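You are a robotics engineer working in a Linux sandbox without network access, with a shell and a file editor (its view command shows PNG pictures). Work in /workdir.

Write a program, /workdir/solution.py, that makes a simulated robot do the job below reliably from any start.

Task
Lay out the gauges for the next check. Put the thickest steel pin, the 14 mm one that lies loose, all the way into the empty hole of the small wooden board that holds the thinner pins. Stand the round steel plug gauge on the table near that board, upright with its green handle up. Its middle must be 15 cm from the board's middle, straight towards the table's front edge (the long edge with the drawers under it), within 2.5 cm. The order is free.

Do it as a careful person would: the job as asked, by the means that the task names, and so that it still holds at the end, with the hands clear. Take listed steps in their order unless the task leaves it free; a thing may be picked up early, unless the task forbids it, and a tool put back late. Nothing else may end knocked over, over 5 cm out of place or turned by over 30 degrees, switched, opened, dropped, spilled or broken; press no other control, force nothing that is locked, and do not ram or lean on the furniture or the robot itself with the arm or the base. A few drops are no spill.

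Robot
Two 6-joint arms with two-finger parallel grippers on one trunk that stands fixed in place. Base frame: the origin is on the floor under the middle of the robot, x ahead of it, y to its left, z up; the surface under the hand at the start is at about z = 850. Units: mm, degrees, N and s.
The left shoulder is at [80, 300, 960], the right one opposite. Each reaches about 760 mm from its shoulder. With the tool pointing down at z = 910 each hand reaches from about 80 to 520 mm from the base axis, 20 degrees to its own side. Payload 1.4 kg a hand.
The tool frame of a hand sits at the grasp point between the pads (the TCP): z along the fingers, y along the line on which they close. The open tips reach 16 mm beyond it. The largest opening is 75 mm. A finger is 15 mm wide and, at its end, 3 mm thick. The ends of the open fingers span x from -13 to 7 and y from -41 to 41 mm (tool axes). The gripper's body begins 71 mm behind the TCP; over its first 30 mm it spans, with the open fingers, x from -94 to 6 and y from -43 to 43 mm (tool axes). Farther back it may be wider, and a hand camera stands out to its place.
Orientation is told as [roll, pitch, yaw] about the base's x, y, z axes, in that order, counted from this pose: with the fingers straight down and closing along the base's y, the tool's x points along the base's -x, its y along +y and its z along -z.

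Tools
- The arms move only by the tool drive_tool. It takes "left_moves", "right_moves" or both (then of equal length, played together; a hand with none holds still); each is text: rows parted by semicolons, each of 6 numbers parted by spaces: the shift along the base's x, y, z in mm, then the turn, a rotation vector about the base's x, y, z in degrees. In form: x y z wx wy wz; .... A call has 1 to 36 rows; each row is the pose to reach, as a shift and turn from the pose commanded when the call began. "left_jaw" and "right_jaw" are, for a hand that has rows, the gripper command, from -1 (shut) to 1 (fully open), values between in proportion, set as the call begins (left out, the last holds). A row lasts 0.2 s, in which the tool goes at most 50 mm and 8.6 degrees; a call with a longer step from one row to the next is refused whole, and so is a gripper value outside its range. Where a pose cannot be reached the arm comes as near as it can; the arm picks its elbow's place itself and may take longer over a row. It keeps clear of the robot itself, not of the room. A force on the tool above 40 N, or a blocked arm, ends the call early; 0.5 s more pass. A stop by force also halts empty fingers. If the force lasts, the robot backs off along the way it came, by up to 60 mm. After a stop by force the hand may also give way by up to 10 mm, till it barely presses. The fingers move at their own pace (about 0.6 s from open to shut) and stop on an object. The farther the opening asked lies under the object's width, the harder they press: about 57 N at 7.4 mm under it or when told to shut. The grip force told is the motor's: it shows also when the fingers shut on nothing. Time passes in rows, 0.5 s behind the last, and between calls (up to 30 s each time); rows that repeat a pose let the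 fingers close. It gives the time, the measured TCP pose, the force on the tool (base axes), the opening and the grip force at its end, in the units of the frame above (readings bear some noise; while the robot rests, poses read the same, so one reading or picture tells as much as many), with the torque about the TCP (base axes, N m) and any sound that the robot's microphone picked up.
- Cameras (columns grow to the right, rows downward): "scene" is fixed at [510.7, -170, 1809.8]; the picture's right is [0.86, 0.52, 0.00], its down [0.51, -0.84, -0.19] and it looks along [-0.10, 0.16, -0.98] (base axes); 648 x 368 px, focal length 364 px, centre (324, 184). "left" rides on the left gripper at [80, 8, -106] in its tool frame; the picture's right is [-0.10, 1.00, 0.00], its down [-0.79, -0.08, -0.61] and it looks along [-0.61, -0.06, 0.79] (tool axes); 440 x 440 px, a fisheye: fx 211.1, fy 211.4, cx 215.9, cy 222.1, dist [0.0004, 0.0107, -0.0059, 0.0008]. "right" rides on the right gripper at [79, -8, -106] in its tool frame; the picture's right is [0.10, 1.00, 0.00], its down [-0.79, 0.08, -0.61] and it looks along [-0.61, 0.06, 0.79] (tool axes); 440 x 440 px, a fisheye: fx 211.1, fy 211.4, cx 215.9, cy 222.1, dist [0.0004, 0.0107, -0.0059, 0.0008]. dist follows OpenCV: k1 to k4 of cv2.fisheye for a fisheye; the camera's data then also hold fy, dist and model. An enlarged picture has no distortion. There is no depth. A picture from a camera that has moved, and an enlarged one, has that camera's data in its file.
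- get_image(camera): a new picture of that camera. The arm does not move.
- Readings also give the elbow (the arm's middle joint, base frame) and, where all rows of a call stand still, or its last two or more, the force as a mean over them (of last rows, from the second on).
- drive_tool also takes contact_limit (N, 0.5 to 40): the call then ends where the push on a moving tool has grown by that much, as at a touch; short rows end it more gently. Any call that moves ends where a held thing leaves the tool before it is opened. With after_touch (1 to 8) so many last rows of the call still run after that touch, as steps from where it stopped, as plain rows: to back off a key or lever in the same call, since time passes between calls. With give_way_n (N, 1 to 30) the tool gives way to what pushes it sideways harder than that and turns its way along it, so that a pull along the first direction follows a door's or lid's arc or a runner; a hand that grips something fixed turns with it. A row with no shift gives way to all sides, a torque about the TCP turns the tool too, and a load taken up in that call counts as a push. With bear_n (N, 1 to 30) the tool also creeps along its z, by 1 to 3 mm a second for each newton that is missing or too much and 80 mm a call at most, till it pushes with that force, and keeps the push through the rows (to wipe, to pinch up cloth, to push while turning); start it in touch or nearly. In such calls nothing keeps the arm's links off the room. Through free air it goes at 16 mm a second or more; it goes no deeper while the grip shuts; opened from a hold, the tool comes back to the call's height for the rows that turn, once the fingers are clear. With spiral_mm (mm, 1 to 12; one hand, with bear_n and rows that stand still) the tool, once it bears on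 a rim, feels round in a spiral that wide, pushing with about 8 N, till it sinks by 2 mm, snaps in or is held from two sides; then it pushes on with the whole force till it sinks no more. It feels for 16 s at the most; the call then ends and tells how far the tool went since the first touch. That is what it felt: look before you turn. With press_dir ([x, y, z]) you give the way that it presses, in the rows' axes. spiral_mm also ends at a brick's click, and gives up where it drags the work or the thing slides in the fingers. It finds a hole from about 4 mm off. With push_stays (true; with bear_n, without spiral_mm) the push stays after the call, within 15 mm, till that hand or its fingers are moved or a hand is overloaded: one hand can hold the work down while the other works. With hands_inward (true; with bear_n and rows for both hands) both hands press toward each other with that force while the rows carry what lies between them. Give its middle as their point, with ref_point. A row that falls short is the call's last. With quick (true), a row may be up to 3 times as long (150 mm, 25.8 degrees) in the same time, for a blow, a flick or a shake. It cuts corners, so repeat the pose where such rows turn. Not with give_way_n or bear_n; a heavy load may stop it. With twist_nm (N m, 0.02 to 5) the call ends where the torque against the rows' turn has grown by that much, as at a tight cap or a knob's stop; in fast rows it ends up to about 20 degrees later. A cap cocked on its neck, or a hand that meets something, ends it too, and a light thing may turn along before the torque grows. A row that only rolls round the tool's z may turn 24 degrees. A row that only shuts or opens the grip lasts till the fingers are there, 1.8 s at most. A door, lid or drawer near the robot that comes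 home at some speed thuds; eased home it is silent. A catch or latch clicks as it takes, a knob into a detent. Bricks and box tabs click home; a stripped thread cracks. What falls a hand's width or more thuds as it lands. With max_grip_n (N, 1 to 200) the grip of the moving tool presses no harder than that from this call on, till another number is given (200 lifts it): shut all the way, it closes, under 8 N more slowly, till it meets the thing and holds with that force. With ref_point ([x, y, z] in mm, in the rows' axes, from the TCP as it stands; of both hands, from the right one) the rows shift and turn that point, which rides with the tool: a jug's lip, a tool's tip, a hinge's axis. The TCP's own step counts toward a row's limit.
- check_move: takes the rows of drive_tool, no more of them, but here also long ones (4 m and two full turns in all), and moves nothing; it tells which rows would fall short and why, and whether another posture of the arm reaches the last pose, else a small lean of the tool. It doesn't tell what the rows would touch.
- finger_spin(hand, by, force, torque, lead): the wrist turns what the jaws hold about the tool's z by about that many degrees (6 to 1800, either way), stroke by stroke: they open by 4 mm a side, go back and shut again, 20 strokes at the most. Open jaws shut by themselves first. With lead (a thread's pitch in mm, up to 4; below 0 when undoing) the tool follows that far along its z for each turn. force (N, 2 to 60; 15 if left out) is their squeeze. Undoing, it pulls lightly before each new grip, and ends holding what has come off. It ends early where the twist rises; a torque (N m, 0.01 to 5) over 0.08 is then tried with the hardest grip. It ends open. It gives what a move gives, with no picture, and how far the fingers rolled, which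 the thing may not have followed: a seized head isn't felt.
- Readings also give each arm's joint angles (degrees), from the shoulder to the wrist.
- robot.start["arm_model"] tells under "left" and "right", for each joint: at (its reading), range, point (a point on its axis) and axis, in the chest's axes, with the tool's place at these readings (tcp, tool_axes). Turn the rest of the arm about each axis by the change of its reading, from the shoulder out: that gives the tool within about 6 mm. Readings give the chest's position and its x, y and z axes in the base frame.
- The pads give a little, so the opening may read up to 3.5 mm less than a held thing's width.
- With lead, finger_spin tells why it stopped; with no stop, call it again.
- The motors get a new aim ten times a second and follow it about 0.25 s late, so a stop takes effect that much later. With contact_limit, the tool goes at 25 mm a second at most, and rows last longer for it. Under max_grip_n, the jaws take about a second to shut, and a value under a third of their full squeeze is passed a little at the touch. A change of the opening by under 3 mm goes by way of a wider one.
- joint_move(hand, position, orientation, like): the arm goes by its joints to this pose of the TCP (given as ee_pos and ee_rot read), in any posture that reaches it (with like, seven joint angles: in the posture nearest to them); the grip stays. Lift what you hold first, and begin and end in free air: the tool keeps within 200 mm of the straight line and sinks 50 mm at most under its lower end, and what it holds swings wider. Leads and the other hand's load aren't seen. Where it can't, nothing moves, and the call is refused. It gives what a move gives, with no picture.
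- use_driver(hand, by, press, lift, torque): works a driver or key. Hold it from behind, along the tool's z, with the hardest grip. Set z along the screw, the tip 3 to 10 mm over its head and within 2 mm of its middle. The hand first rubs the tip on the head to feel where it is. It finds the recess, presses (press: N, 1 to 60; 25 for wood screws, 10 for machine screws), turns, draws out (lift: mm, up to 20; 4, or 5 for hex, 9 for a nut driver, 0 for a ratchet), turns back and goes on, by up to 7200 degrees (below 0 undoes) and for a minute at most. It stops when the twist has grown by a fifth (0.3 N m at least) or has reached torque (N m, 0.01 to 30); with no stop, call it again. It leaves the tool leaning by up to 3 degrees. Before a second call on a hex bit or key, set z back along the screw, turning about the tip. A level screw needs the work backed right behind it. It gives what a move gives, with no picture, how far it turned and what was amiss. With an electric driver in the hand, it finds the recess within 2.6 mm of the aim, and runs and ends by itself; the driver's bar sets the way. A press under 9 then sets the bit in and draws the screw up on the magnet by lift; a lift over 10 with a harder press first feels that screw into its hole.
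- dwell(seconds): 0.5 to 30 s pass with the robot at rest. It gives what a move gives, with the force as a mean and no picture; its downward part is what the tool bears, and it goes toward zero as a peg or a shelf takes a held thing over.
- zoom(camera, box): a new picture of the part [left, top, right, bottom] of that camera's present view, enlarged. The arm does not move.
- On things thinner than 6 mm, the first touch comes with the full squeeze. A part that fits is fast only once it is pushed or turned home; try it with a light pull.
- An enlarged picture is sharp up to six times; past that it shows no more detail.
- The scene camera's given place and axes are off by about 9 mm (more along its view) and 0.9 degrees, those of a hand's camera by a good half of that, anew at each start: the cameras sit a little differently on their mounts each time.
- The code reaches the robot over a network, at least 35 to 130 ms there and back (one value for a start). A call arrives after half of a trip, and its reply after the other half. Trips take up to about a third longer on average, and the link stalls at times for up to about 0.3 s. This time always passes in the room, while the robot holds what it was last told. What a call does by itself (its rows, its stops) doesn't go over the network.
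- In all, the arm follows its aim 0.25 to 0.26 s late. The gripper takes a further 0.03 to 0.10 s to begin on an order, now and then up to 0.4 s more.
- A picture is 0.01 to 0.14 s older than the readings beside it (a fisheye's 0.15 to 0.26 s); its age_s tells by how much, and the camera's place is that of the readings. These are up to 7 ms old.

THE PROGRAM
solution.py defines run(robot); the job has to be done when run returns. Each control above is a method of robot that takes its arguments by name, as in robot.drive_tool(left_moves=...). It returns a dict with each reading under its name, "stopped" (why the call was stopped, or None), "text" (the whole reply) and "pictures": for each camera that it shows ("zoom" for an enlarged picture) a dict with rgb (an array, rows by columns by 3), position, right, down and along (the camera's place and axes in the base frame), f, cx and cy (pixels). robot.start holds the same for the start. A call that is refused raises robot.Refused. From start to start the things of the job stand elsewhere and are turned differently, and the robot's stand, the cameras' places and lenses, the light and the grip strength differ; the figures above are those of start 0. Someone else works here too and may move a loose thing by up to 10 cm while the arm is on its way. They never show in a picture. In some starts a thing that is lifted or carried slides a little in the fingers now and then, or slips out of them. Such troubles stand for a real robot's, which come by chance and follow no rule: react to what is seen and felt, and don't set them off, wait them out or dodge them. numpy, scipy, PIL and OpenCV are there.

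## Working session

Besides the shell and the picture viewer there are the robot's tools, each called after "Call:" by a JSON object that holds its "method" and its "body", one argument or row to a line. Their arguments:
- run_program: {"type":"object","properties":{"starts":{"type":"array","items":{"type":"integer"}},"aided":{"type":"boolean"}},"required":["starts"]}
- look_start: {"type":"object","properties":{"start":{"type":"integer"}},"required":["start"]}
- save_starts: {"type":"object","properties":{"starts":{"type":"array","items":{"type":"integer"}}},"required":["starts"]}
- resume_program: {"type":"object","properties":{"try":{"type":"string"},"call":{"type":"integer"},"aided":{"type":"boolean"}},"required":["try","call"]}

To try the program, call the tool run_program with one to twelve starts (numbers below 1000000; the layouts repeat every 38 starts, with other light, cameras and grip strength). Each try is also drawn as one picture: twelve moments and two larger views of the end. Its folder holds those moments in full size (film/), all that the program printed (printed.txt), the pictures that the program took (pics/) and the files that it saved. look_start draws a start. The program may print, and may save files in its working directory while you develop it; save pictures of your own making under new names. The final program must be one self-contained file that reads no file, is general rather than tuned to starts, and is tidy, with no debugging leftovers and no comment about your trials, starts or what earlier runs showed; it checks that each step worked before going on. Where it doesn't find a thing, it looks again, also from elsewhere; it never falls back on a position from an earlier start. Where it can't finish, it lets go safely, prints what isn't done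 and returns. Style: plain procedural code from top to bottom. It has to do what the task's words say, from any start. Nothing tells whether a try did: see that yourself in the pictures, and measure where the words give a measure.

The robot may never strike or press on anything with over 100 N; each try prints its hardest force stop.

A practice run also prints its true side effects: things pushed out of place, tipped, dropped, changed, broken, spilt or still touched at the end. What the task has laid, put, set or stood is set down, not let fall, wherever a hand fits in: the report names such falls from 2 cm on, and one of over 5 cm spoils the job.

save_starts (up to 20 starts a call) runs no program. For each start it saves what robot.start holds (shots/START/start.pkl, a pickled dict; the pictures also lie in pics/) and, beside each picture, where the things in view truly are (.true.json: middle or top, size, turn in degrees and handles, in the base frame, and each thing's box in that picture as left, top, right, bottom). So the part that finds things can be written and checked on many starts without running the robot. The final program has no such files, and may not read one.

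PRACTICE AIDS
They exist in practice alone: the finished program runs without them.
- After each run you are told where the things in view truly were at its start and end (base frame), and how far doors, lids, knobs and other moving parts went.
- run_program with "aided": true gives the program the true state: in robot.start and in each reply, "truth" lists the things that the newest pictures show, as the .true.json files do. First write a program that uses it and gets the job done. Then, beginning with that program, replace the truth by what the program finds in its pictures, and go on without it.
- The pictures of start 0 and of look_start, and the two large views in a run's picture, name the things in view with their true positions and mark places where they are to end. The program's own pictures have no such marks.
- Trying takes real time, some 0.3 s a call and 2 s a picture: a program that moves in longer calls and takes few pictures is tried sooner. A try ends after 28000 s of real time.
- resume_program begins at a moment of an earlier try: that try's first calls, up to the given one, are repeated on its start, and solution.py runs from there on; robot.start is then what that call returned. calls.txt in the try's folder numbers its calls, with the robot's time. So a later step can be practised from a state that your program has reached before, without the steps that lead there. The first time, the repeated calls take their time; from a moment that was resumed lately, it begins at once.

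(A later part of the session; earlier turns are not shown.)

View /workdir/pics/sheet0.png

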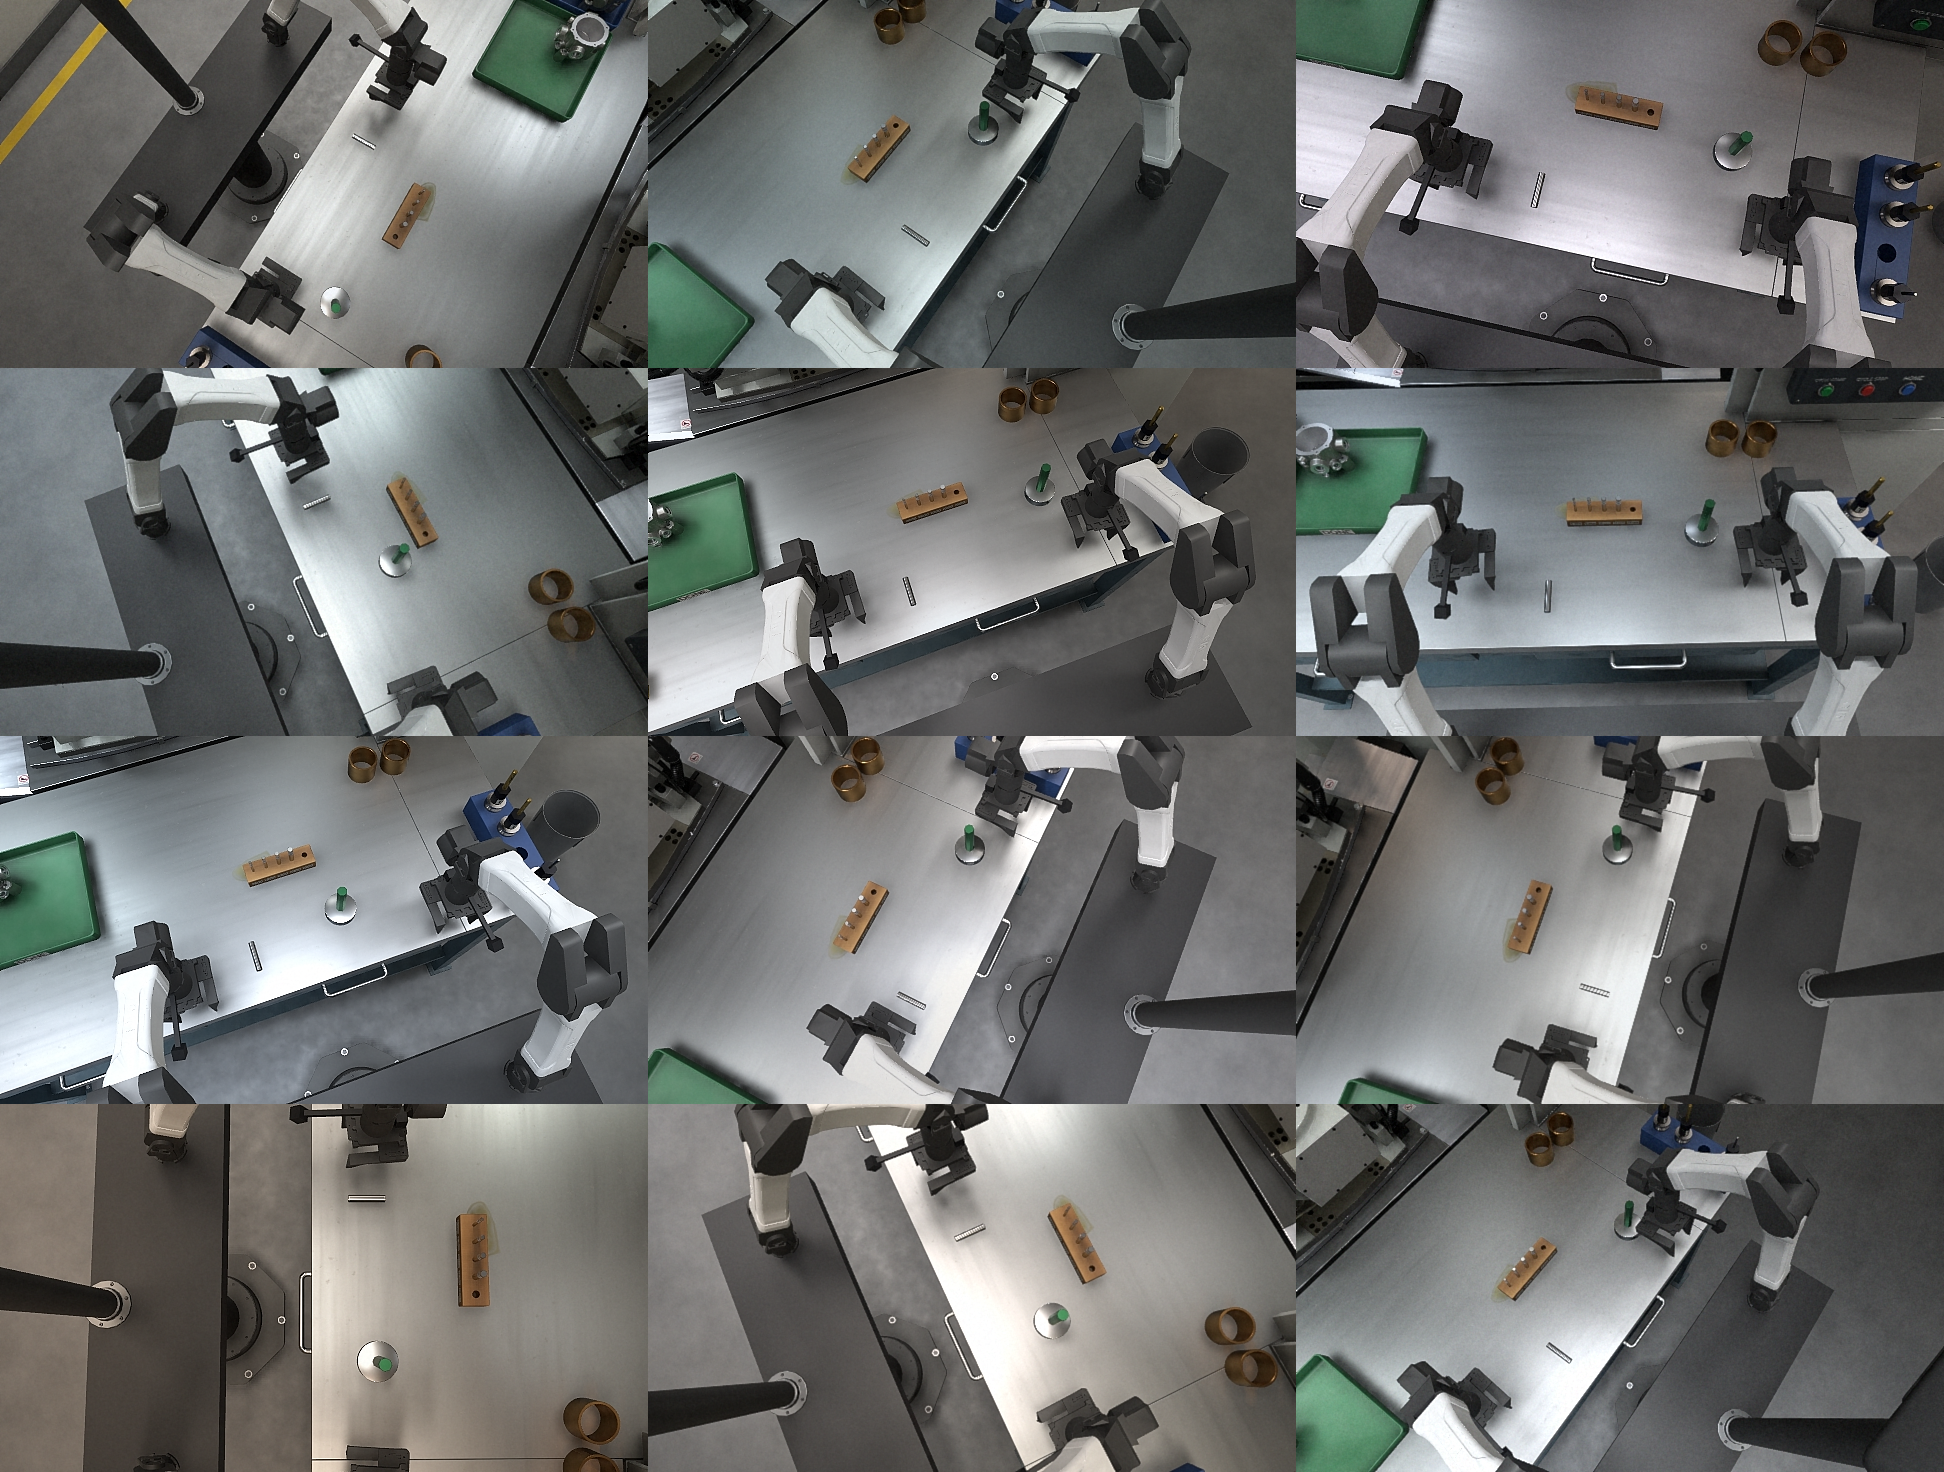

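View /workdir/pics/sheet2.png

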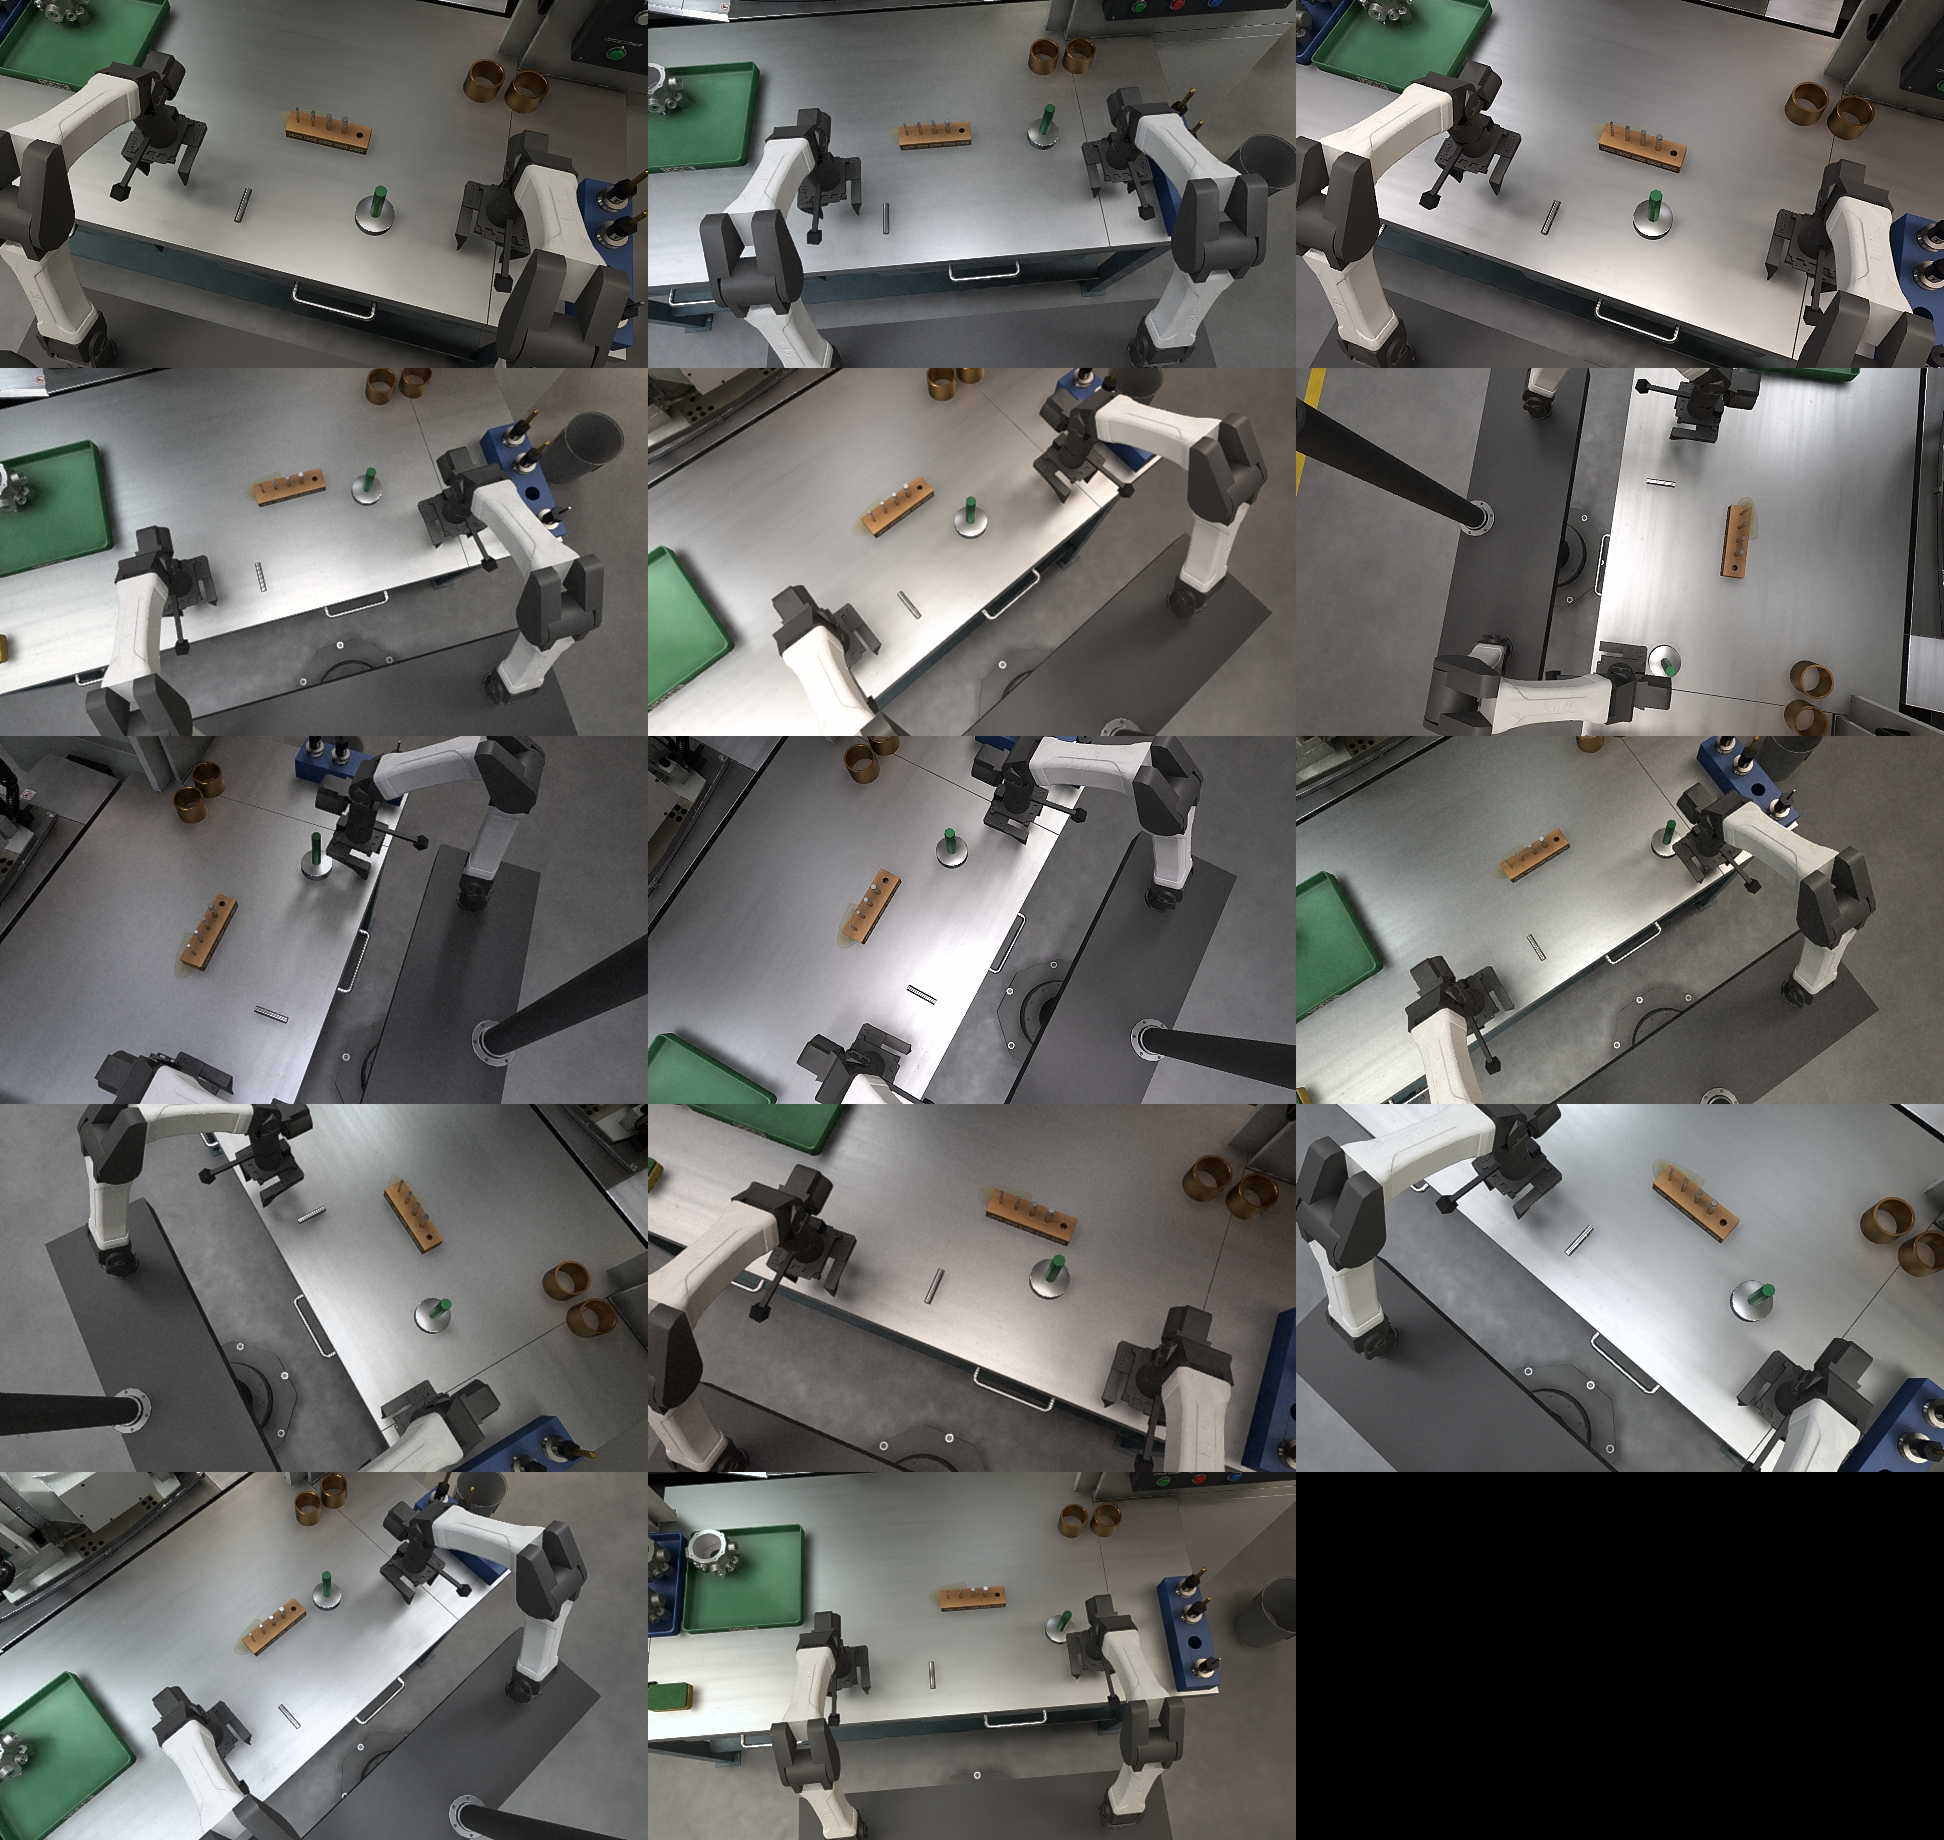

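```bash
cd /workdir; python3 - <<'E'
import pickle,json
import numpy as np
for s in range(0,38,3):
    d=pickle.load(open(f'shots/{s}/start.pkl','rb'))
    print(s,d['left_ee_pos'],d['left_ee_rot'],d['right_ee_pos'],d['right_ee_rot'],d['pictures']['left']['f'],d['pictures']['left']['cx'],d['pictures']['left']['rgb'].shape, d['chest position'])
names={}
for s in range(38):
    for c in ['scene','left','right']:
        T=json.load(open(f'shots/{s}/pics/000_{c}.true.json'))['things']
        tb=[t for t in T if t['name']=='loading table']
        if not tb: continue
        o=np.array(tb[0]['top'])-np.array([690,271,850])
        for t in T:
            p=np.array(t.get('centre',t.get('top')))-o
            if t['name']!='plug gauge':
                names.setdefault((t['name'],tuple(np.round(p)),str(t.get('size'))),[]).append(s)
for k,v in names.items(): print(k[0],[float(x) for x in k[1]],k[2],len(set(v)))
E
```

```text
0 [393.4, 299.7, 891.1] [0.3, 0.8, -0.5] [396.5, -300.3, 884.3] [-0.3, 0.1, 0.5] 211.1 215.9 (440, 440, 3) [0.1, 0.1, 960.0]
3 [398.3, 299.8, 892.8] [0.4, -0.2, -0.6] [396.3, -302.5, 884.5] [-0.3, 0.1, 0.0] 211.1 215.9 (440, 440, 3) [0.1, 0.0, 960.0]
6 [399.4, 300.5, 884.7] [0.3, -0.5, -0.4] [397.9, -300.6, 884.5] [-0.4, -0.2, 0.5] 211.1 215.9 (440, 440, 3) [0.3, 0.1, 960.1]
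9 [397.4, 296.6, 885.6] [-0.6, -0.2, -0.6] [396.2, -303.0, 884.6] [-0.4, 0.1, 0.1] 211.1 215.9 (440, 440, 3) [-0.3, 0.1, 959.9]
12 [396.6, 299.5, 886.5] [0.4, 0.0, -0.5] [397.5, -302.7, 885.8] [-0.4, -0.3, 0.1] 211.1 215.9 (440, 440, 3) [-0.1, -0.0, 960.0]
15 [397.3, 297.6, 886.8] [-0.4, 0.0, -0.5] [395.2, -299.8, 885.5] [-0.4, 0.5, 0.6] 211.1 215.9 (440, 440, 3) [-0.1, 0.0, 959.9]
18 [397.8, 302.4, 885.2] [0.4, -0.2, -0.1] [396.0, -302.8, 884.4] [-0.4, 0.2, 0.0] 211.1 215.9 (440, 440, 3) [0.2, 0.1, 960.0]
21 [396.5, 299.2, 884.9] [0.3, 0.1, -0.6] [396.8, -299.9, 884.1] [-0.4, 0.0, 0.5] 211.1 215.9 (440, 440, 3) [0.1, -0.0, 959.9]
24 [394.0, 302.2, 891.1] [0.2, 0.6, -0.1] [397.8, -299.4, 884.5] [-0.2, -0.1, 0.6] 211.1 215.9 (440, 440, 3) [0.1, -0.1, 960.0]
27 [398.2, 301.3, 885.8] [0.2, -0.3, -0.3] [397.9, -302.6, 885.1] [-0.4, -0.3, -0.1] 211.1 215.9 (440, 440, 3) [-0.0, -0.2, 960.0]
30 [398.0, 299.9, 885.3] [0.5, -0.3, -0.5] [302.8, -302.1, 884.5] [-0.3, 0.7, 0.0] 211.1 215.9 (440, 440, 3) [-0.1, -0.1, 960.1]
33 [398.2, 302.6, 885.8] [0.3, -0.3, 0.0] [399.0, -299.7, 884.6] [-0.4, -0.5, 0.6] 211.1 215.9 (440, 440, 3) [0.1, 0.2, 960.0]
36 [398.7, 297.9, 885.9] [-0.3, -0.4, -0.5] [397.5, -300.2, 884.5] [-0.3, -0.2, 0.5] 211.1 215.9 (440, 440, 3) [-0.0, 0.0, 960.0]
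pin gauge [435.0, 150.0, 857.0] [14.0, 14.0, 70.0] 38
14 mm hole [630.0, -34.0, 858.0] [14.0, 14.0] 38
loading table [690.0, 271.0, 850.0] [1204.0, 716.0] 38
tool holder [380.0, -505.0, 937.0] [46.0, 46.0, 149.0] 34
tool holder rack [485.0, -505.0, 881.0] [290.0, 85.0, 62.0] 38
tool holder [520.0, -505.0, 945.0] [46.0, 46.0, 165.0] 38
tool holder [590.0, -505.0, 949.0] [46.0, 46.0, 173.0] 38
right table drawer [482.0, -60.0, 726.0] None 38
pin gauge [630.0, 94.0, 893.0] [6.0, 6.0, 70.0] 38
pin gauge [630.0, 62.0, 893.0] [8.0, 8.0, 70.0] 38
left table drawer [482.0, 590.0, 726.0] None 38
pin gauge [630.0, 30.0, 893.0] [10.0, 10.0, 70.0] 38
pin gauge block [630.0, 30.0, 865.0] [170.0, 50.0, 30.0] 38
pin gauge [630.0, -2.0, 893.0] [12.0, 12.0, 70.0] 38
bronze sleeve [825.0, -350.0, 877.0] [74.0, 74.0, 54.0] 23
bronze sleeve [830.0, -260.0, 877.0] [74.0, 74.0, 54.0] 8
parts tray [737.0, 625.0, 867.0] [300.0, 285.0, 35.0] 3
```

```bash
mkdir -p /workdir/dev; cd /workdir/dev; cat > kin.py <<'E'
import pickle, numpy as np
from scipy.spatial.transform import Rotation as Rot
from scipy.optimize import least_squares
d=pickle.load(open('/workdir/shots/0/start.pkl','rb'))
M=d['arm_model']; CH=np.array([0,0,960.])
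IDX=[0,1,3,4,5,6]
def fk(hand,q,links=False):
    m=M[hand]; R=np.eye(3); t=np.zeros(3); pts=[]
    for k,i in enumerate(IDX):
        p=np.array(m['point'][i]); a=np.array(m['axis'][i]); a=a/np.linalg.norm(a)
        pts.append(R@p+t+CH)
        Ri=Rot.from_rotvec(a*np.radians(q[k]-m['at'][i])).as_matrix()
        t=R@(p-Ri@p)+t; R=R@Ri
    P=R@np.array(m['tcp'])+t+CH; A=R@np.array(m['tool_axes']).T
    return (P,A,pts) if links else (P,A)
DOWN=np.diag([-1.,1,-1])
def ori(a,yaw,roll=0):
    return Rot.from_euler('xyz',[roll,-a,yaw],degrees=True).as_matrix()@DOWN
def ik(hand,P,A,q0=None):
    m=M[hand]; lo=np.array([m['range'][i][0] for i in IDX]); hi=np.array([m['range'][i][1] for i in IDX])
    if q0 is None: q0=np.array([m['at'][i] for i in IDX])
    def f(q):
        p,a=fk(hand,q); return np.r_[p-P,200*Rot.from_matrix(a@A.T).as_rotvec()]
    r=least_squares(f,np.clip(q0,lo+.1,hi-.1),bounds=(lo,hi))
    return r.x,np.linalg.norm(r.fun)
if __name__=='__main__':
    np.set_printoptions(precision=0,suppress=True)
    print('right insertion')
    for P in [(580,-84),(630,-34),(680,16),(680,-84),(760,60)]:
        for a in [50,55,60,65,70]:
            yaw=np.degrees(np.arctan2(P[1]+300,P[0]-60))
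            for z in [918,955]:
                q,e=ik('right',np.array([*P,z]),ori(a,yaw)); print(P,a,z,round(yaw),q,round(e,1),end=' | ')
            print()
    print('left pick')
    for P in [(385,100),(385,200),(435,150),(485,100),(485,200),(560,50),(585,150)]:
        for g in [-20,-10,0,10,20,30]:
            q,e=ik('left',np.array([P[0]-20,P[1],865]),ori(g,0)); print(P,g,q,round(e,1),end=' | ')
            q,e=ik('left',np.array([P[0]-20,P[1],925]),ori(g,0)); print(q,round(e,1))
    print('plug')
    for P in [(404,-199),(425,-263),(350,-250),(441,-35),(658,-86),(530,80),(430,-20)]:
        for a in [30,45,55,65]:
            yaw=np.degrees(np.arctan2(P[1]+300,P[0]-60))
            q,e=ik('right',np.array([*P,950]),ori(a,yaw)); print(P,a,q,round(e,1),end=' | ')
        print()
E
python3 kin.py
```

```text
right insertion
(580, -84) 50 918 23 [23. 34. 87.  9. 90. -0.] 0.0 | (580, -84) 50 955 23 [23. 32. 82. 17. 90. -0.] 0.0 | 
(580, -84) 55 918 23 [23. 31. 94. -1. 90. -0.] 0.0 | (580, -84) 55 955 23 [23. 29. 89.  7. 90. -0.] 0.0 | 
(580, -84) 60 918 23 [ 23.  30. 100. -10.  90.  -0.] 0.0 | (580, -84) 60 955 23 [23. 27. 96. -3. 90. -0.] 0.0 | 
(580, -84) 65 918 23 [ 23.  29. 106. -20.  90.  -0.] 0.0 | (580, -84) 65 955 23 [ 23.  25. 102. -13.  90.  -0.] 0.0 | 
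(580, -84) 70 918 23 [ 23.  29. 111. -30.  90.  -0.] 0.0 | (580, -84) 70 955 23 [ 23.  25. 108. -22.  90.  -0.] 0.0 | 
(630, -34) 50 918 25 [25. 50. 59. 21. 90. -0.] 0.0 | (630, -34) 50 955 25 [25. 50. 51. 29. 90. -0.] 0.0 | 
(630, -34) 55 918 25 [25. 46. 69. 10. 90. -0.] 0.0 | (630, -34) 55 955 25 [25. 45. 63. 17. 90. -0.] 0.0 | 
(630, -34) 60 918 25 [25. 44. 77. -1. 90. -0.] 0.0 | (630, -34) 60 955 25 [25. 41. 73.  6. 90. -0.] 0.0 | 
(630, -34) 65 918 25 [ 25.  42.  84. -11.  90.  -0.] 0.0 | (630, -34) 65 955 25 [25. 39. 80. -4. 90. -0.] 0.0 | 
(630, -34) 70 918 25 [ 25.  41.  90. -21.  90.  -0.] 0.0 | (630, -34) 70 955 25 [ 25.  38.  87. -15.  90.  -0.] 0.0 | 
(680, 16) 50 918 27 [27. 75. 14. 38. 90. -0.] 16.1 | (680, 16) 50 955 27 [27. 71. 14. 40. 90. -0.] 23.4 | 
(680, 16) 55 918 27 [27. 76. 14. 35. 90. -0.] 3.4 | (680, 16) 55 955 27 [27. 72. 14. 37. 90. -0.] 10.5 | 
(680, 16) 60 918 27 [27. 64. 39. 16. 90. -0.] 0.0 | (680, 16) 60 955 27 [27. 67. 26. 27. 90. -0.] 0.0 | 
(680, 16) 65 918 27 [27. 59. 53.  3. 90. -0.] 0.0 | (680, 16) 65 955 27 [27. 58. 46. 11. 90. -0.] 0.0 | 
(680, 16) 70 918 27 [27. 57. 61. -8. 90. -0.] 0.0 | (680, 16) 70 955 27 [27. 55. 57. -2. 90. -0.] 0.0 | 
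(680, -84) 50 918 19 [19. 60. 40. 30. 90. -0.] 0.0 | (680, -84) 50 955 19 [19. 64. 23. 42. 90. -0.] 0.0 | 
(680, -84) 55 918 19 [19. 54. 55. 16. 90. -0.] 0.0 | (680, -84) 55 955 19 [19. 54. 47. 24. 90. -0.] 0.0 | 
(680, -84) 60 918 19 [19. 50. 65.  4. 90. -0.] 0.0 | (680, -84) 60 955 19 [19. 49. 59. 12. 90. -0.] 0.0 | 
(680, -84) 65 918 19 [19. 48. 73. -6. 90. -0.] 0.0 | (680, -84) 65 955 19 [19. 46. 69.  0. 90. -0.] 0.0 | 
(680, -84) 70 918 19 [ 19.  47.  80. -17.  90.  -0.] 0.0 | (680, -84) 70 955 19 [ 19.  44.  76. -10.  90.  -0.] 0.0 | 
(760, 60) 50 918 27 [27. 80. 14. 21. 90.  0.] 79.9 | (760, 60) 50 955 27 [27. 77. 14. 23. 90.  0.] 85.4 | 
(760, 60) 55 918 27 [27. 81. 14. 18. 90.  0.] 68.6 | (760, 60) 55 955 27 [27. 78. 14. 20. 90.  0.] 73.9 | 
(760, 60) 60 918 27 [27. 82. 14. 15. 90.  0.] 57.8 | (760, 60) 60 955 27 [27. 78. 14. 17. 90.  0.] 62.8 | 
(760, 60) 65 918 27 [27. 83. 14. 11. 90. -0.] 47.5 | (760, 60) 65 955 27 [27. 79. 14. 13. 90. -0.] 52.2 | 
(760, 60) 70 918 27 [27. 84. 14.  7. 90. -0.] 37.8 | (760, 60) 70 955 27 [27. 80. 14.  9. 90. -0.] 42.2 | 
left pick
(385, 100) -20 [26. 51. 64. 83. 81. 25.] 0.0 | [26. 44. 63. 88. 81. 26.] 13.8
(385, 100) -10 [28. 41. 77. 70. 85. 28.] 0.0 | [28. 39. 67. 83. 85. 28.] 0.0
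(385, 100) 0 [30. 33. 89. 58. 90. 30.] 0.0 | [30. 30. 79. 71. 90. 30.] 0.0
(385, 100) 10 [ 32.  25. 100.  47.  95.  32.] 0.0 | [32. 21. 91. 59. 95. 32.] 0.0
(385, 100) 20 [ 35.  18. 110.  35. 101.  33.] 0.0 | [ 35.  14. 101.  48. 101.  33.] 0.0
(385, 100) 30 [ 38.  12. 120.  23. 108.  34.] 0.0 | [ 38.   7. 111.  37. 108.  34.] 0.0
(385, 200) -20 [14. 43. 79. 78. 85. 13.] 0.0 | [14. 39. 72. 88. 85. 13.] 3.7
(385, 200) -10 [15. 33. 90. 66. 87. 15.] 0.0 | [15. 30. 81. 78. 87. 15.] 0.0
(385, 200) 0 [ 16.  24. 101.  54.  90.  16.] 0.0 | [16. 21. 92. 67. 90. 16.] 0.0
(385, 200) 10 [ 17.  16. 112.  42.  93.  17.] 0.0 | [ 17.  12. 103.  56.  93.  17.] 0.0
(385, 200) 20 [ 19.   8. 123.  30.  96.  18.] 0.0 | [ 19.   4. 113.  44.  96.  18.] 0.0
(385, 200) 30 [ 21.   1. 133.  17. 100.  18.] 0.0 | [ 21.  -4. 123.  32. 100.  18.] 0.0
(435, 150) -20 [18. 57. 52. 88. 84. 17.] 6.3 | [18. 47. 58. 88. 83. 18.] 27.7
(435, 150) -10 [19. 48. 65. 76. 87. 19.] 0.0 | [19. 46. 55. 88. 87. 19.] 1.5
(435, 150) 0 [21. 38. 80. 62. 90. 21.] 0.0 | [21. 36. 70. 74. 90. 21.] 0.0
(435, 150) 10 [22. 29. 94. 48. 94. 22.] 0.0 | [22. 26. 84. 61. 94. 22.] 0.0
(435, 150) 20 [ 24.  21. 106.  35.  98.  23.] 0.0 | [24. 18. 97. 48. 98. 23.] 0.0
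(435, 150) 30 [ 26.  15. 117.  21. 103.  23.] 0.0 | [ 26.  10. 108.  34. 103.  23.] 0.0
(485, 100) -20 [21. 65. 37. 88. 82. 22.] 38.0 | [21. 55. 43. 88. 82. 23.] 55.6
(485, 100) -10 [23. 65. 33. 88. 86. 23.] 12.6 | [23. 55. 39. 88. 86. 23.] 30.2
(485, 100) 0 [24. 56. 48. 76. 90. 24.] 0.0 | [24. 56. 35. 88. 90. 24.] 4.9
(485, 100) 10 [25. 44. 69. 58. 94. 25.] 0.0 | [25. 43. 56. 71. 94. 25.] 0.0
(485, 100) 20 [27. 35. 84. 42. 99. 26.] 0.0 | [27. 33. 74. 55. 99. 26.] 0.0
(485, 100) 30 [ 29.  28.  98.  27. 104.  26.] 0.0 | [ 29.  25.  89.  40. 104.  26.] 0.0
(485, 200) -20 [11. 61. 45. 88. 86. 11.] 25.3 | [11. 51. 50. 88. 86. 11.] 45.0
(485, 200) -10 [12. 60. 44. 86. 88. 12.] 0.0 | [12. 51. 47. 88. 88. 12.] 17.5
(485, 200) 0 [13. 46. 66. 68. 90. 13.] 0.0 | [13. 46. 53. 81. 90. 13.] 0.0
(485, 200) 10 [13. 36. 83. 52. 92. 13.] 0.0 | [13. 34. 72. 64. 92. 13.] 0.0
(485, 200) 20 [14. 27. 97. 36. 95. 14.] 0.0 | [14. 24. 88. 49. 95. 14.] 0.0
(485, 200) 30 [ 16.  20. 110.  21.  98.  14.] 0.0 | [ 16.  16. 101.  34.  98.  14.] 0.0
(560, 50) -20 [23. 75. 17. 88. 81. 26.] 88.2 | [23. 66. 22. 88. 80. 27.] 101.1
(560, 50) -10 [24. 75. 14. 86. 85. 26.] 64.8 | [24. 67. 17. 88. 85. 26.] 77.4
(560, 50) 0 [25. 74. 14. 83. 90. 26.] 41.3 | [25. 68. 14. 87. 90. 26.] 54.1
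(560, 50) 10 [27. 74. 14. 80. 94. 26.] 17.6 | [27. 67. 14. 83. 94. 26.] 30.6
(560, 50) 20 [28. 62. 36. 64. 99. 27.] 0.0 | [28. 67. 14. 80. 99. 27.] 7.0
(560, 50) 30 [ 30.  49.  63.  41. 104.  26.] 0.0 | [ 30.  48.  50.  55. 104.  26.] 0.0
(585, 150) -20 [14. 73. 20. 88. 85. 15.] 85.0 | [14. 64. 25. 88. 84. 16.] 98.8
(585, 150) -10 [14. 74. 14. 88. 87. 15.] 59.5 | [14. 65. 20. 88. 87. 16.] 72.8
(585, 150) 0 [15. 74. 14. 85. 90. 16.] 34.2 | [15. 67. 15. 88. 90. 16.] 47.3
(585, 150) 10 [16. 73. 14. 81. 93. 16.] 8.8 | [16. 67. 14. 85. 93. 16.] 22.1
(585, 150) 20 [17. 55. 51. 56. 96. 16.] 0.0 | [17. 58. 30. 73. 96. 16.] 0.0
(585, 150) 30 [18. 44. 73. 35. 99. 16.] 0.0 | [18. 42. 62. 47. 99. 16.] 0.0
plug
(404, -199) 30 [ 16.   2. 112.  36.  90.  -0.] 0.0 | (404, -199) 45 [ 16.  -9. 129.  15.  90.  -0.] 0.0 | (404, -199) 55 [ 16. -15. 140.   0.  90.  -0.] 0.0 | (404, -199) 65 [ 16. -18. 150. -17.  90.  -0.] 0.0 | 
(425, -263) 30 [  6.   4. 110.  36.  90.  -0.] 0.0 | (425, -263) 45 [  6.  -7. 127.  15.  90.  -0.] 0.0 | (425, -263) 55 [  6. -13. 138.  -1.  90.  -0.] 0.0 | (425, -263) 65 [  6. -16. 149. -18.  90.  -0.] 0.0 | 
(350, -250) 30 [ 10. -13. 125.  38.  90.  -0.] 0.0 | (350, -250) 45 [ 10. -25. 140.  20.  90.  -0.] 0.0 | (350, -250) 55 [ 10. -33. 150.   8.  90.  -0.] 0.0 | (350, -250) 65 [ 10. -39. 160.  -6.  90.  -0.] 0.0 | 
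(441, -35) 30 [35. 25. 83. 42. 90. -0.] 0.0 | (441, -35) 45 [ 35.  14. 105.  16.  90.  -0.] 0.0 | (441, -35) 55 [ 35.   9. 118.  -1.  90.  -0.] 0.0 | (441, -35) 65 [ 35.   6. 129. -20.  90.  -0.] 0.0 | 
(658, -86) 30 [20. 68. 14. 60. 90. -0.] 38.3 | (658, -86) 45 [20. 62. 26. 47. 90. -0.] 0.0 | (658, -86) 55 [20. 47. 61. 17. 90. -0.] 0.0 | (658, -86) 65 [20. 41. 78. -4. 90. -0.] 0.0 | 
(530, 80) 30 [39. 66. 14. 65. 90. -0.] 20.4 | (530, 80) 45 [39. 47. 54. 34. 90. -0.] 0.0 | (530, 80) 55 [39. 38. 75. 11. 90. -0.] 0.0 | (530, 80) 65 [39. 34. 90. -9. 90. -0.] 0.0 | 
(430, -20) 30 [37. 25. 84. 42. 90. -0.] 0.0 | (430, -20) 45 [ 37.  14. 105.  16.  90.  -0.] 0.0 | (430, -20) 55 [ 37.   9. 118.  -1.  90.  -0.] 0.0 | (430, -20) 65 [ 37.   6. 129. -20.  90.  -0.] 0.0 | 
```

```bash
cd /workdir; cat > solution.py <<'E'
import numpy as np, time, pickle
def proj(c,P):
    v=np.array(P,float)-c['position']
    return np.array([c['cx']+c['f']*(v@c['right'])/(v@c['along']),c['cy']+c['f']*(v@c['down'])/(v@c['along'])])
def run(robot):
    print([a for a in dir(robot) if not a.startswith('_')])
    s=robot.start
    print(s.keys())
    c=s['pictures']['scene']
    for P in [(435,150,857),(630,30,880),(583,-250,900)]:
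        u,v=proj(c,P)
        t=time.time()
        r=robot.zoom(camera='scene',box=[int(u-54),int(v-40),int(u+54),int(v+40)])
        print(time.time()-t,r.keys(),r['text'],{k:(v if k!='rgb' else v.shape) for k,v in r['pictures']['zoom'].items()})
    t=time.time()
    r=robot.drive_tool(left_moves='0 0 30 0 0 0;0 0 60 0 0 0',right_moves='0 0 30 0 0 0;0 0 60 0 0 0',left_jaw=-0.2,right_jaw=-1)
    print(time.time()-t,r.keys(),r['text'],r['pictures'].keys())
    for cam,box in [('left',[120,120,320,320]),('right',[180,180,253,253]),('right',[0,0,440,440]),('right',[100,150,340,270])]:
        t=time.time()
        r=robot.zoom(camera=cam,box=box)
        print(time.time()-t,r['text'],{k:(v if k!='rgb' else v.shape) for k,v in r['pictures']['zoom'].items()})
    t=time.time()
    r=robot.check_move(left_moves='400 0 0 0 0 0')
    print(time.time()-t,r)
    t=time.time()
    r=robot.dwell(seconds=0.5)
    print(time.time()-t,r)
    t=time.time()
    r=robot.get_image(camera='right')
    print(time.time()-t,r.keys(),r['text'])
    print(r.get('truth'))
E
```

```text
(no output)
```

Call:
{"method": "run_program", "body": {
  "starts": [0],
  "aided": true
}}

```text
start 0: the program ran to its end; ended at 3 s after 11 calls; force stops 0; side effects: none; picture: runs/003_start0/film.png
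truly, at the start (base frame, mm): pin gauge middle [435.0, 150.0, 857.0], turned -90.0 degrees; 14 mm hole top [630.0, -34.0, 858.0], turned -90.0 degrees; plug gauge middle [583.0, -250.0, 912.0], turned 21.0 degrees; loading table top [690.0, 271.0, 850.0], turned -90.0 degrees; tool holder middle [380.0, -505.0, 937.0], turned -90.0 degrees; tool holder rack middle [485.0, -505.0, 881.0], turned 0.0 degrees; tool holder middle [520.0, -505.0, 945.0], turned -90.0 degrees; tool holder middle [590.0, -505.0, 949.0], turned -90.0 degrees; right table drawer middle [482.0, -60.0, 726.0], slid to 0.0 (shut 0.0, open 320.0); pin gauge middle [630.0, 94.0, 893.0], turned -90.0 degrees; pin gauge middle [630.0, 62.0, 893.0], turned -90.0 degrees; left table drawer middle [482.0, 590.0, 726.0], slid to 0.0 (shut 0.0, open 320.0); pin gauge middle [630.0, 30.0, 893.0], turned -90.0 degrees; pin gauge block middle [630.0, 30.0, 865.0], turned -90.0 degrees; pin gauge middle [630.0, -2.0, 893.0], turned -90.0 degrees; bronze sleeve middle [825.0, -350.0, 877.0], turned -70.0 degrees
truly, at the end (base frame, mm): pin gauge middle [435.0, 150.0, 857.0], turned -90.0 degrees; 14 mm hole top [630.0, -34.0, 858.0], turned -90.0 degrees; plug gauge middle [583.0, -250.0, 912.0], turned 21.0 degrees; loading table top [690.0, 271.0, 850.0], turned -90.0 degrees; tool holder middle [380.0, -505.0, 937.0], turned -90.0 degrees; tool holder rack middle [485.0, -505.0, 881.0], turned 0.0 degrees; tool holder middle [520.0, -505.0, 945.0], turned -90.0 degrees; tool holder middle [590.0, -505.0, 949.0], turned -90.0 degrees; pin gauge middle [630.0, 94.0, 893.0], turned -90.0 degrees; right table drawer middle [482.0, -60.0, 726.0], slid to 0.0 (shut 0.0, open 320.0); pin gauge middle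 [630.0, 62.0, 893.0], turned -90.0 degrees; pin gauge middle [630.0, 30.0, 893.0], turned -90.0 degrees; pin gauge block middle [630.0, 30.0, 865.0], turned -90.0 degrees; left table drawer middle [482.0, 590.0, 726.0], slid to 0.0 (shut 0.0, open 320.0); pin gauge middle [630.0, -2.0, 893.0], turned -90.0 degrees; bronze sleeve middle [825.0, -350.0, 877.0], turned -70.0 degrees
truly, parts that move: right table drawer slides from 0 (shut) to 320 (open) mm: 0 at the start, 0 to 0 on the way, 0 at the end; left table drawer slides from 0 (shut) to 320 (open) mm: 0 at the start, 0 to 0 on the way, 0 at the end
 {'name': 'bronze sleeve', 'centre': [825.0, -350.0, 877.0], 'size': [74.0, 74.0, 54.0], 'yaw': -70.0, 'tilt': 0, 'foot_top_z': [850.0, 904.0]}], 'pictures': {}}
0.9916524887084961 dict_keys(['stopped', 'text', 'taken', 'truth', 'pictures']) taken
[{'name': 'pin gauge', 'centre': [435.0, 150.0, 857.0], 'size': [14.0, 14.0, 70.0], 'yaw': -90.0, 'tilt': 90, 'foot_top_z': [850.0, 864.0]}, {'name': '14 mm hole', 'top': [630.0, -34.0, 858.0], 'size': [14.0, 14.0], 'yaw': -90.0}, {'name': 'plug gauge', 'centre': [583.0, -250.0, 912.0], 'size': [74.0, 74.0, 125.0], 'yaw': 21.0, 'tilt': 0, 'foot_top_z': [850.0, 975.0]}, {'name': 'loading table', 'top': [690.0, 271.0, 850.0], 'size': [1204.0, 716.0], 'yaw': -90.0}, {'name': 'tool holder', 'centre': [380.0, -505.0, 937.0], 'size': [46.0, 46.0, 149.0], 'yaw': -90.0, 'tilt': 0, 'foot_top_z': [863.0, 1012.0]}, {'name': 'tool holder rack', 'centre': [485.0, -505.0, 881.0], 'size': [290.0, 85.0, 62.0], 'yaw': 0.0, 'tilt': 0, 'foot_top_z': [850.0, 912.0]}, {'name': 'tool holder', 'centre': [520.0, -505.0, 945.0], 'size': [46.0, 46.0, 165.0], 'yaw': -90.0, 'tilt': 0, 'foot_top_z': [863.0, 1028.0]}, {'name': 'tool holder', 'centre':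 [590.0, -505.0, 949.0], 'size': [46.0, 46.0, 173.0], 'yaw': -90.0, 'tilt': 0, 'foot_top_z': [863.0, 1036.0]}, {'name': 'pin gauge', 'centre': [630.0, 94.0, 893.0], 'size': [6.0, 6.0, 70.0], 'yaw': -90.0, 'tilt': 0, 'foot_top_z': [858.0, 928.0]}, {'name': 'right table drawer', 'centre': [482.0, -60.0, 726.0], 'handles': [[308.0, -60.0, 745.0]], 'moves': 'slides', 'axis': [-1.0, 0.0, 0.0], 'now': 0.0, 'shut_open': [0.0, 320.0]}, {'name': 'pin gauge', 'centre': [630.0, 62.0, 893.0], 'size': [8.0, 8.0, 70.0], 'yaw': -90.0, 'tilt': 0, 'foot_top_z': [858.0, 928.0]}, {'name': 'pin gauge', 'centre': [630.0, 30.0, 893.0], 'size': [10.0, 10.0, 70.0], 'yaw': -90.0, 'tilt': 0, 'foot_top_z': [858.0, 928.0]}, {'name': 'pin gauge block', 'centre': [630.0, 30.0, 865.0], 'size': [170.0, 50.0, 30.0], 'yaw': -90.0, 'tilt': 0, 'foot_top_z': [850.0, 880.0]}, {'name': 'left table drawer', 'centre': [482.0, 590.0, 726.0], 'handles': [[308.0, 590.0, 745.0]], 'moves': 'slides', 'axis': [-1.0, 0.0, 0.0], 'now': 0.0, 'shut_open': [0.0, 320.0]}, {'name': 'pin gauge', 'centre': [630.0, -2.0, 893.0], 'size': [12.0, 12.0, 70.0], 'yaw': -90.0, 'tilt': 0, 'foot_top_z': [858.0, 928.0]}, {'name': 'bronze sleeve', 'centre': [825.0, -350.0, 877.0], 'size': [74.0, 74.0, 54.0], 'yaw': -70.0, 'tilt': 0, 'foot_top_z': [850.0, 904.0]}]
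```

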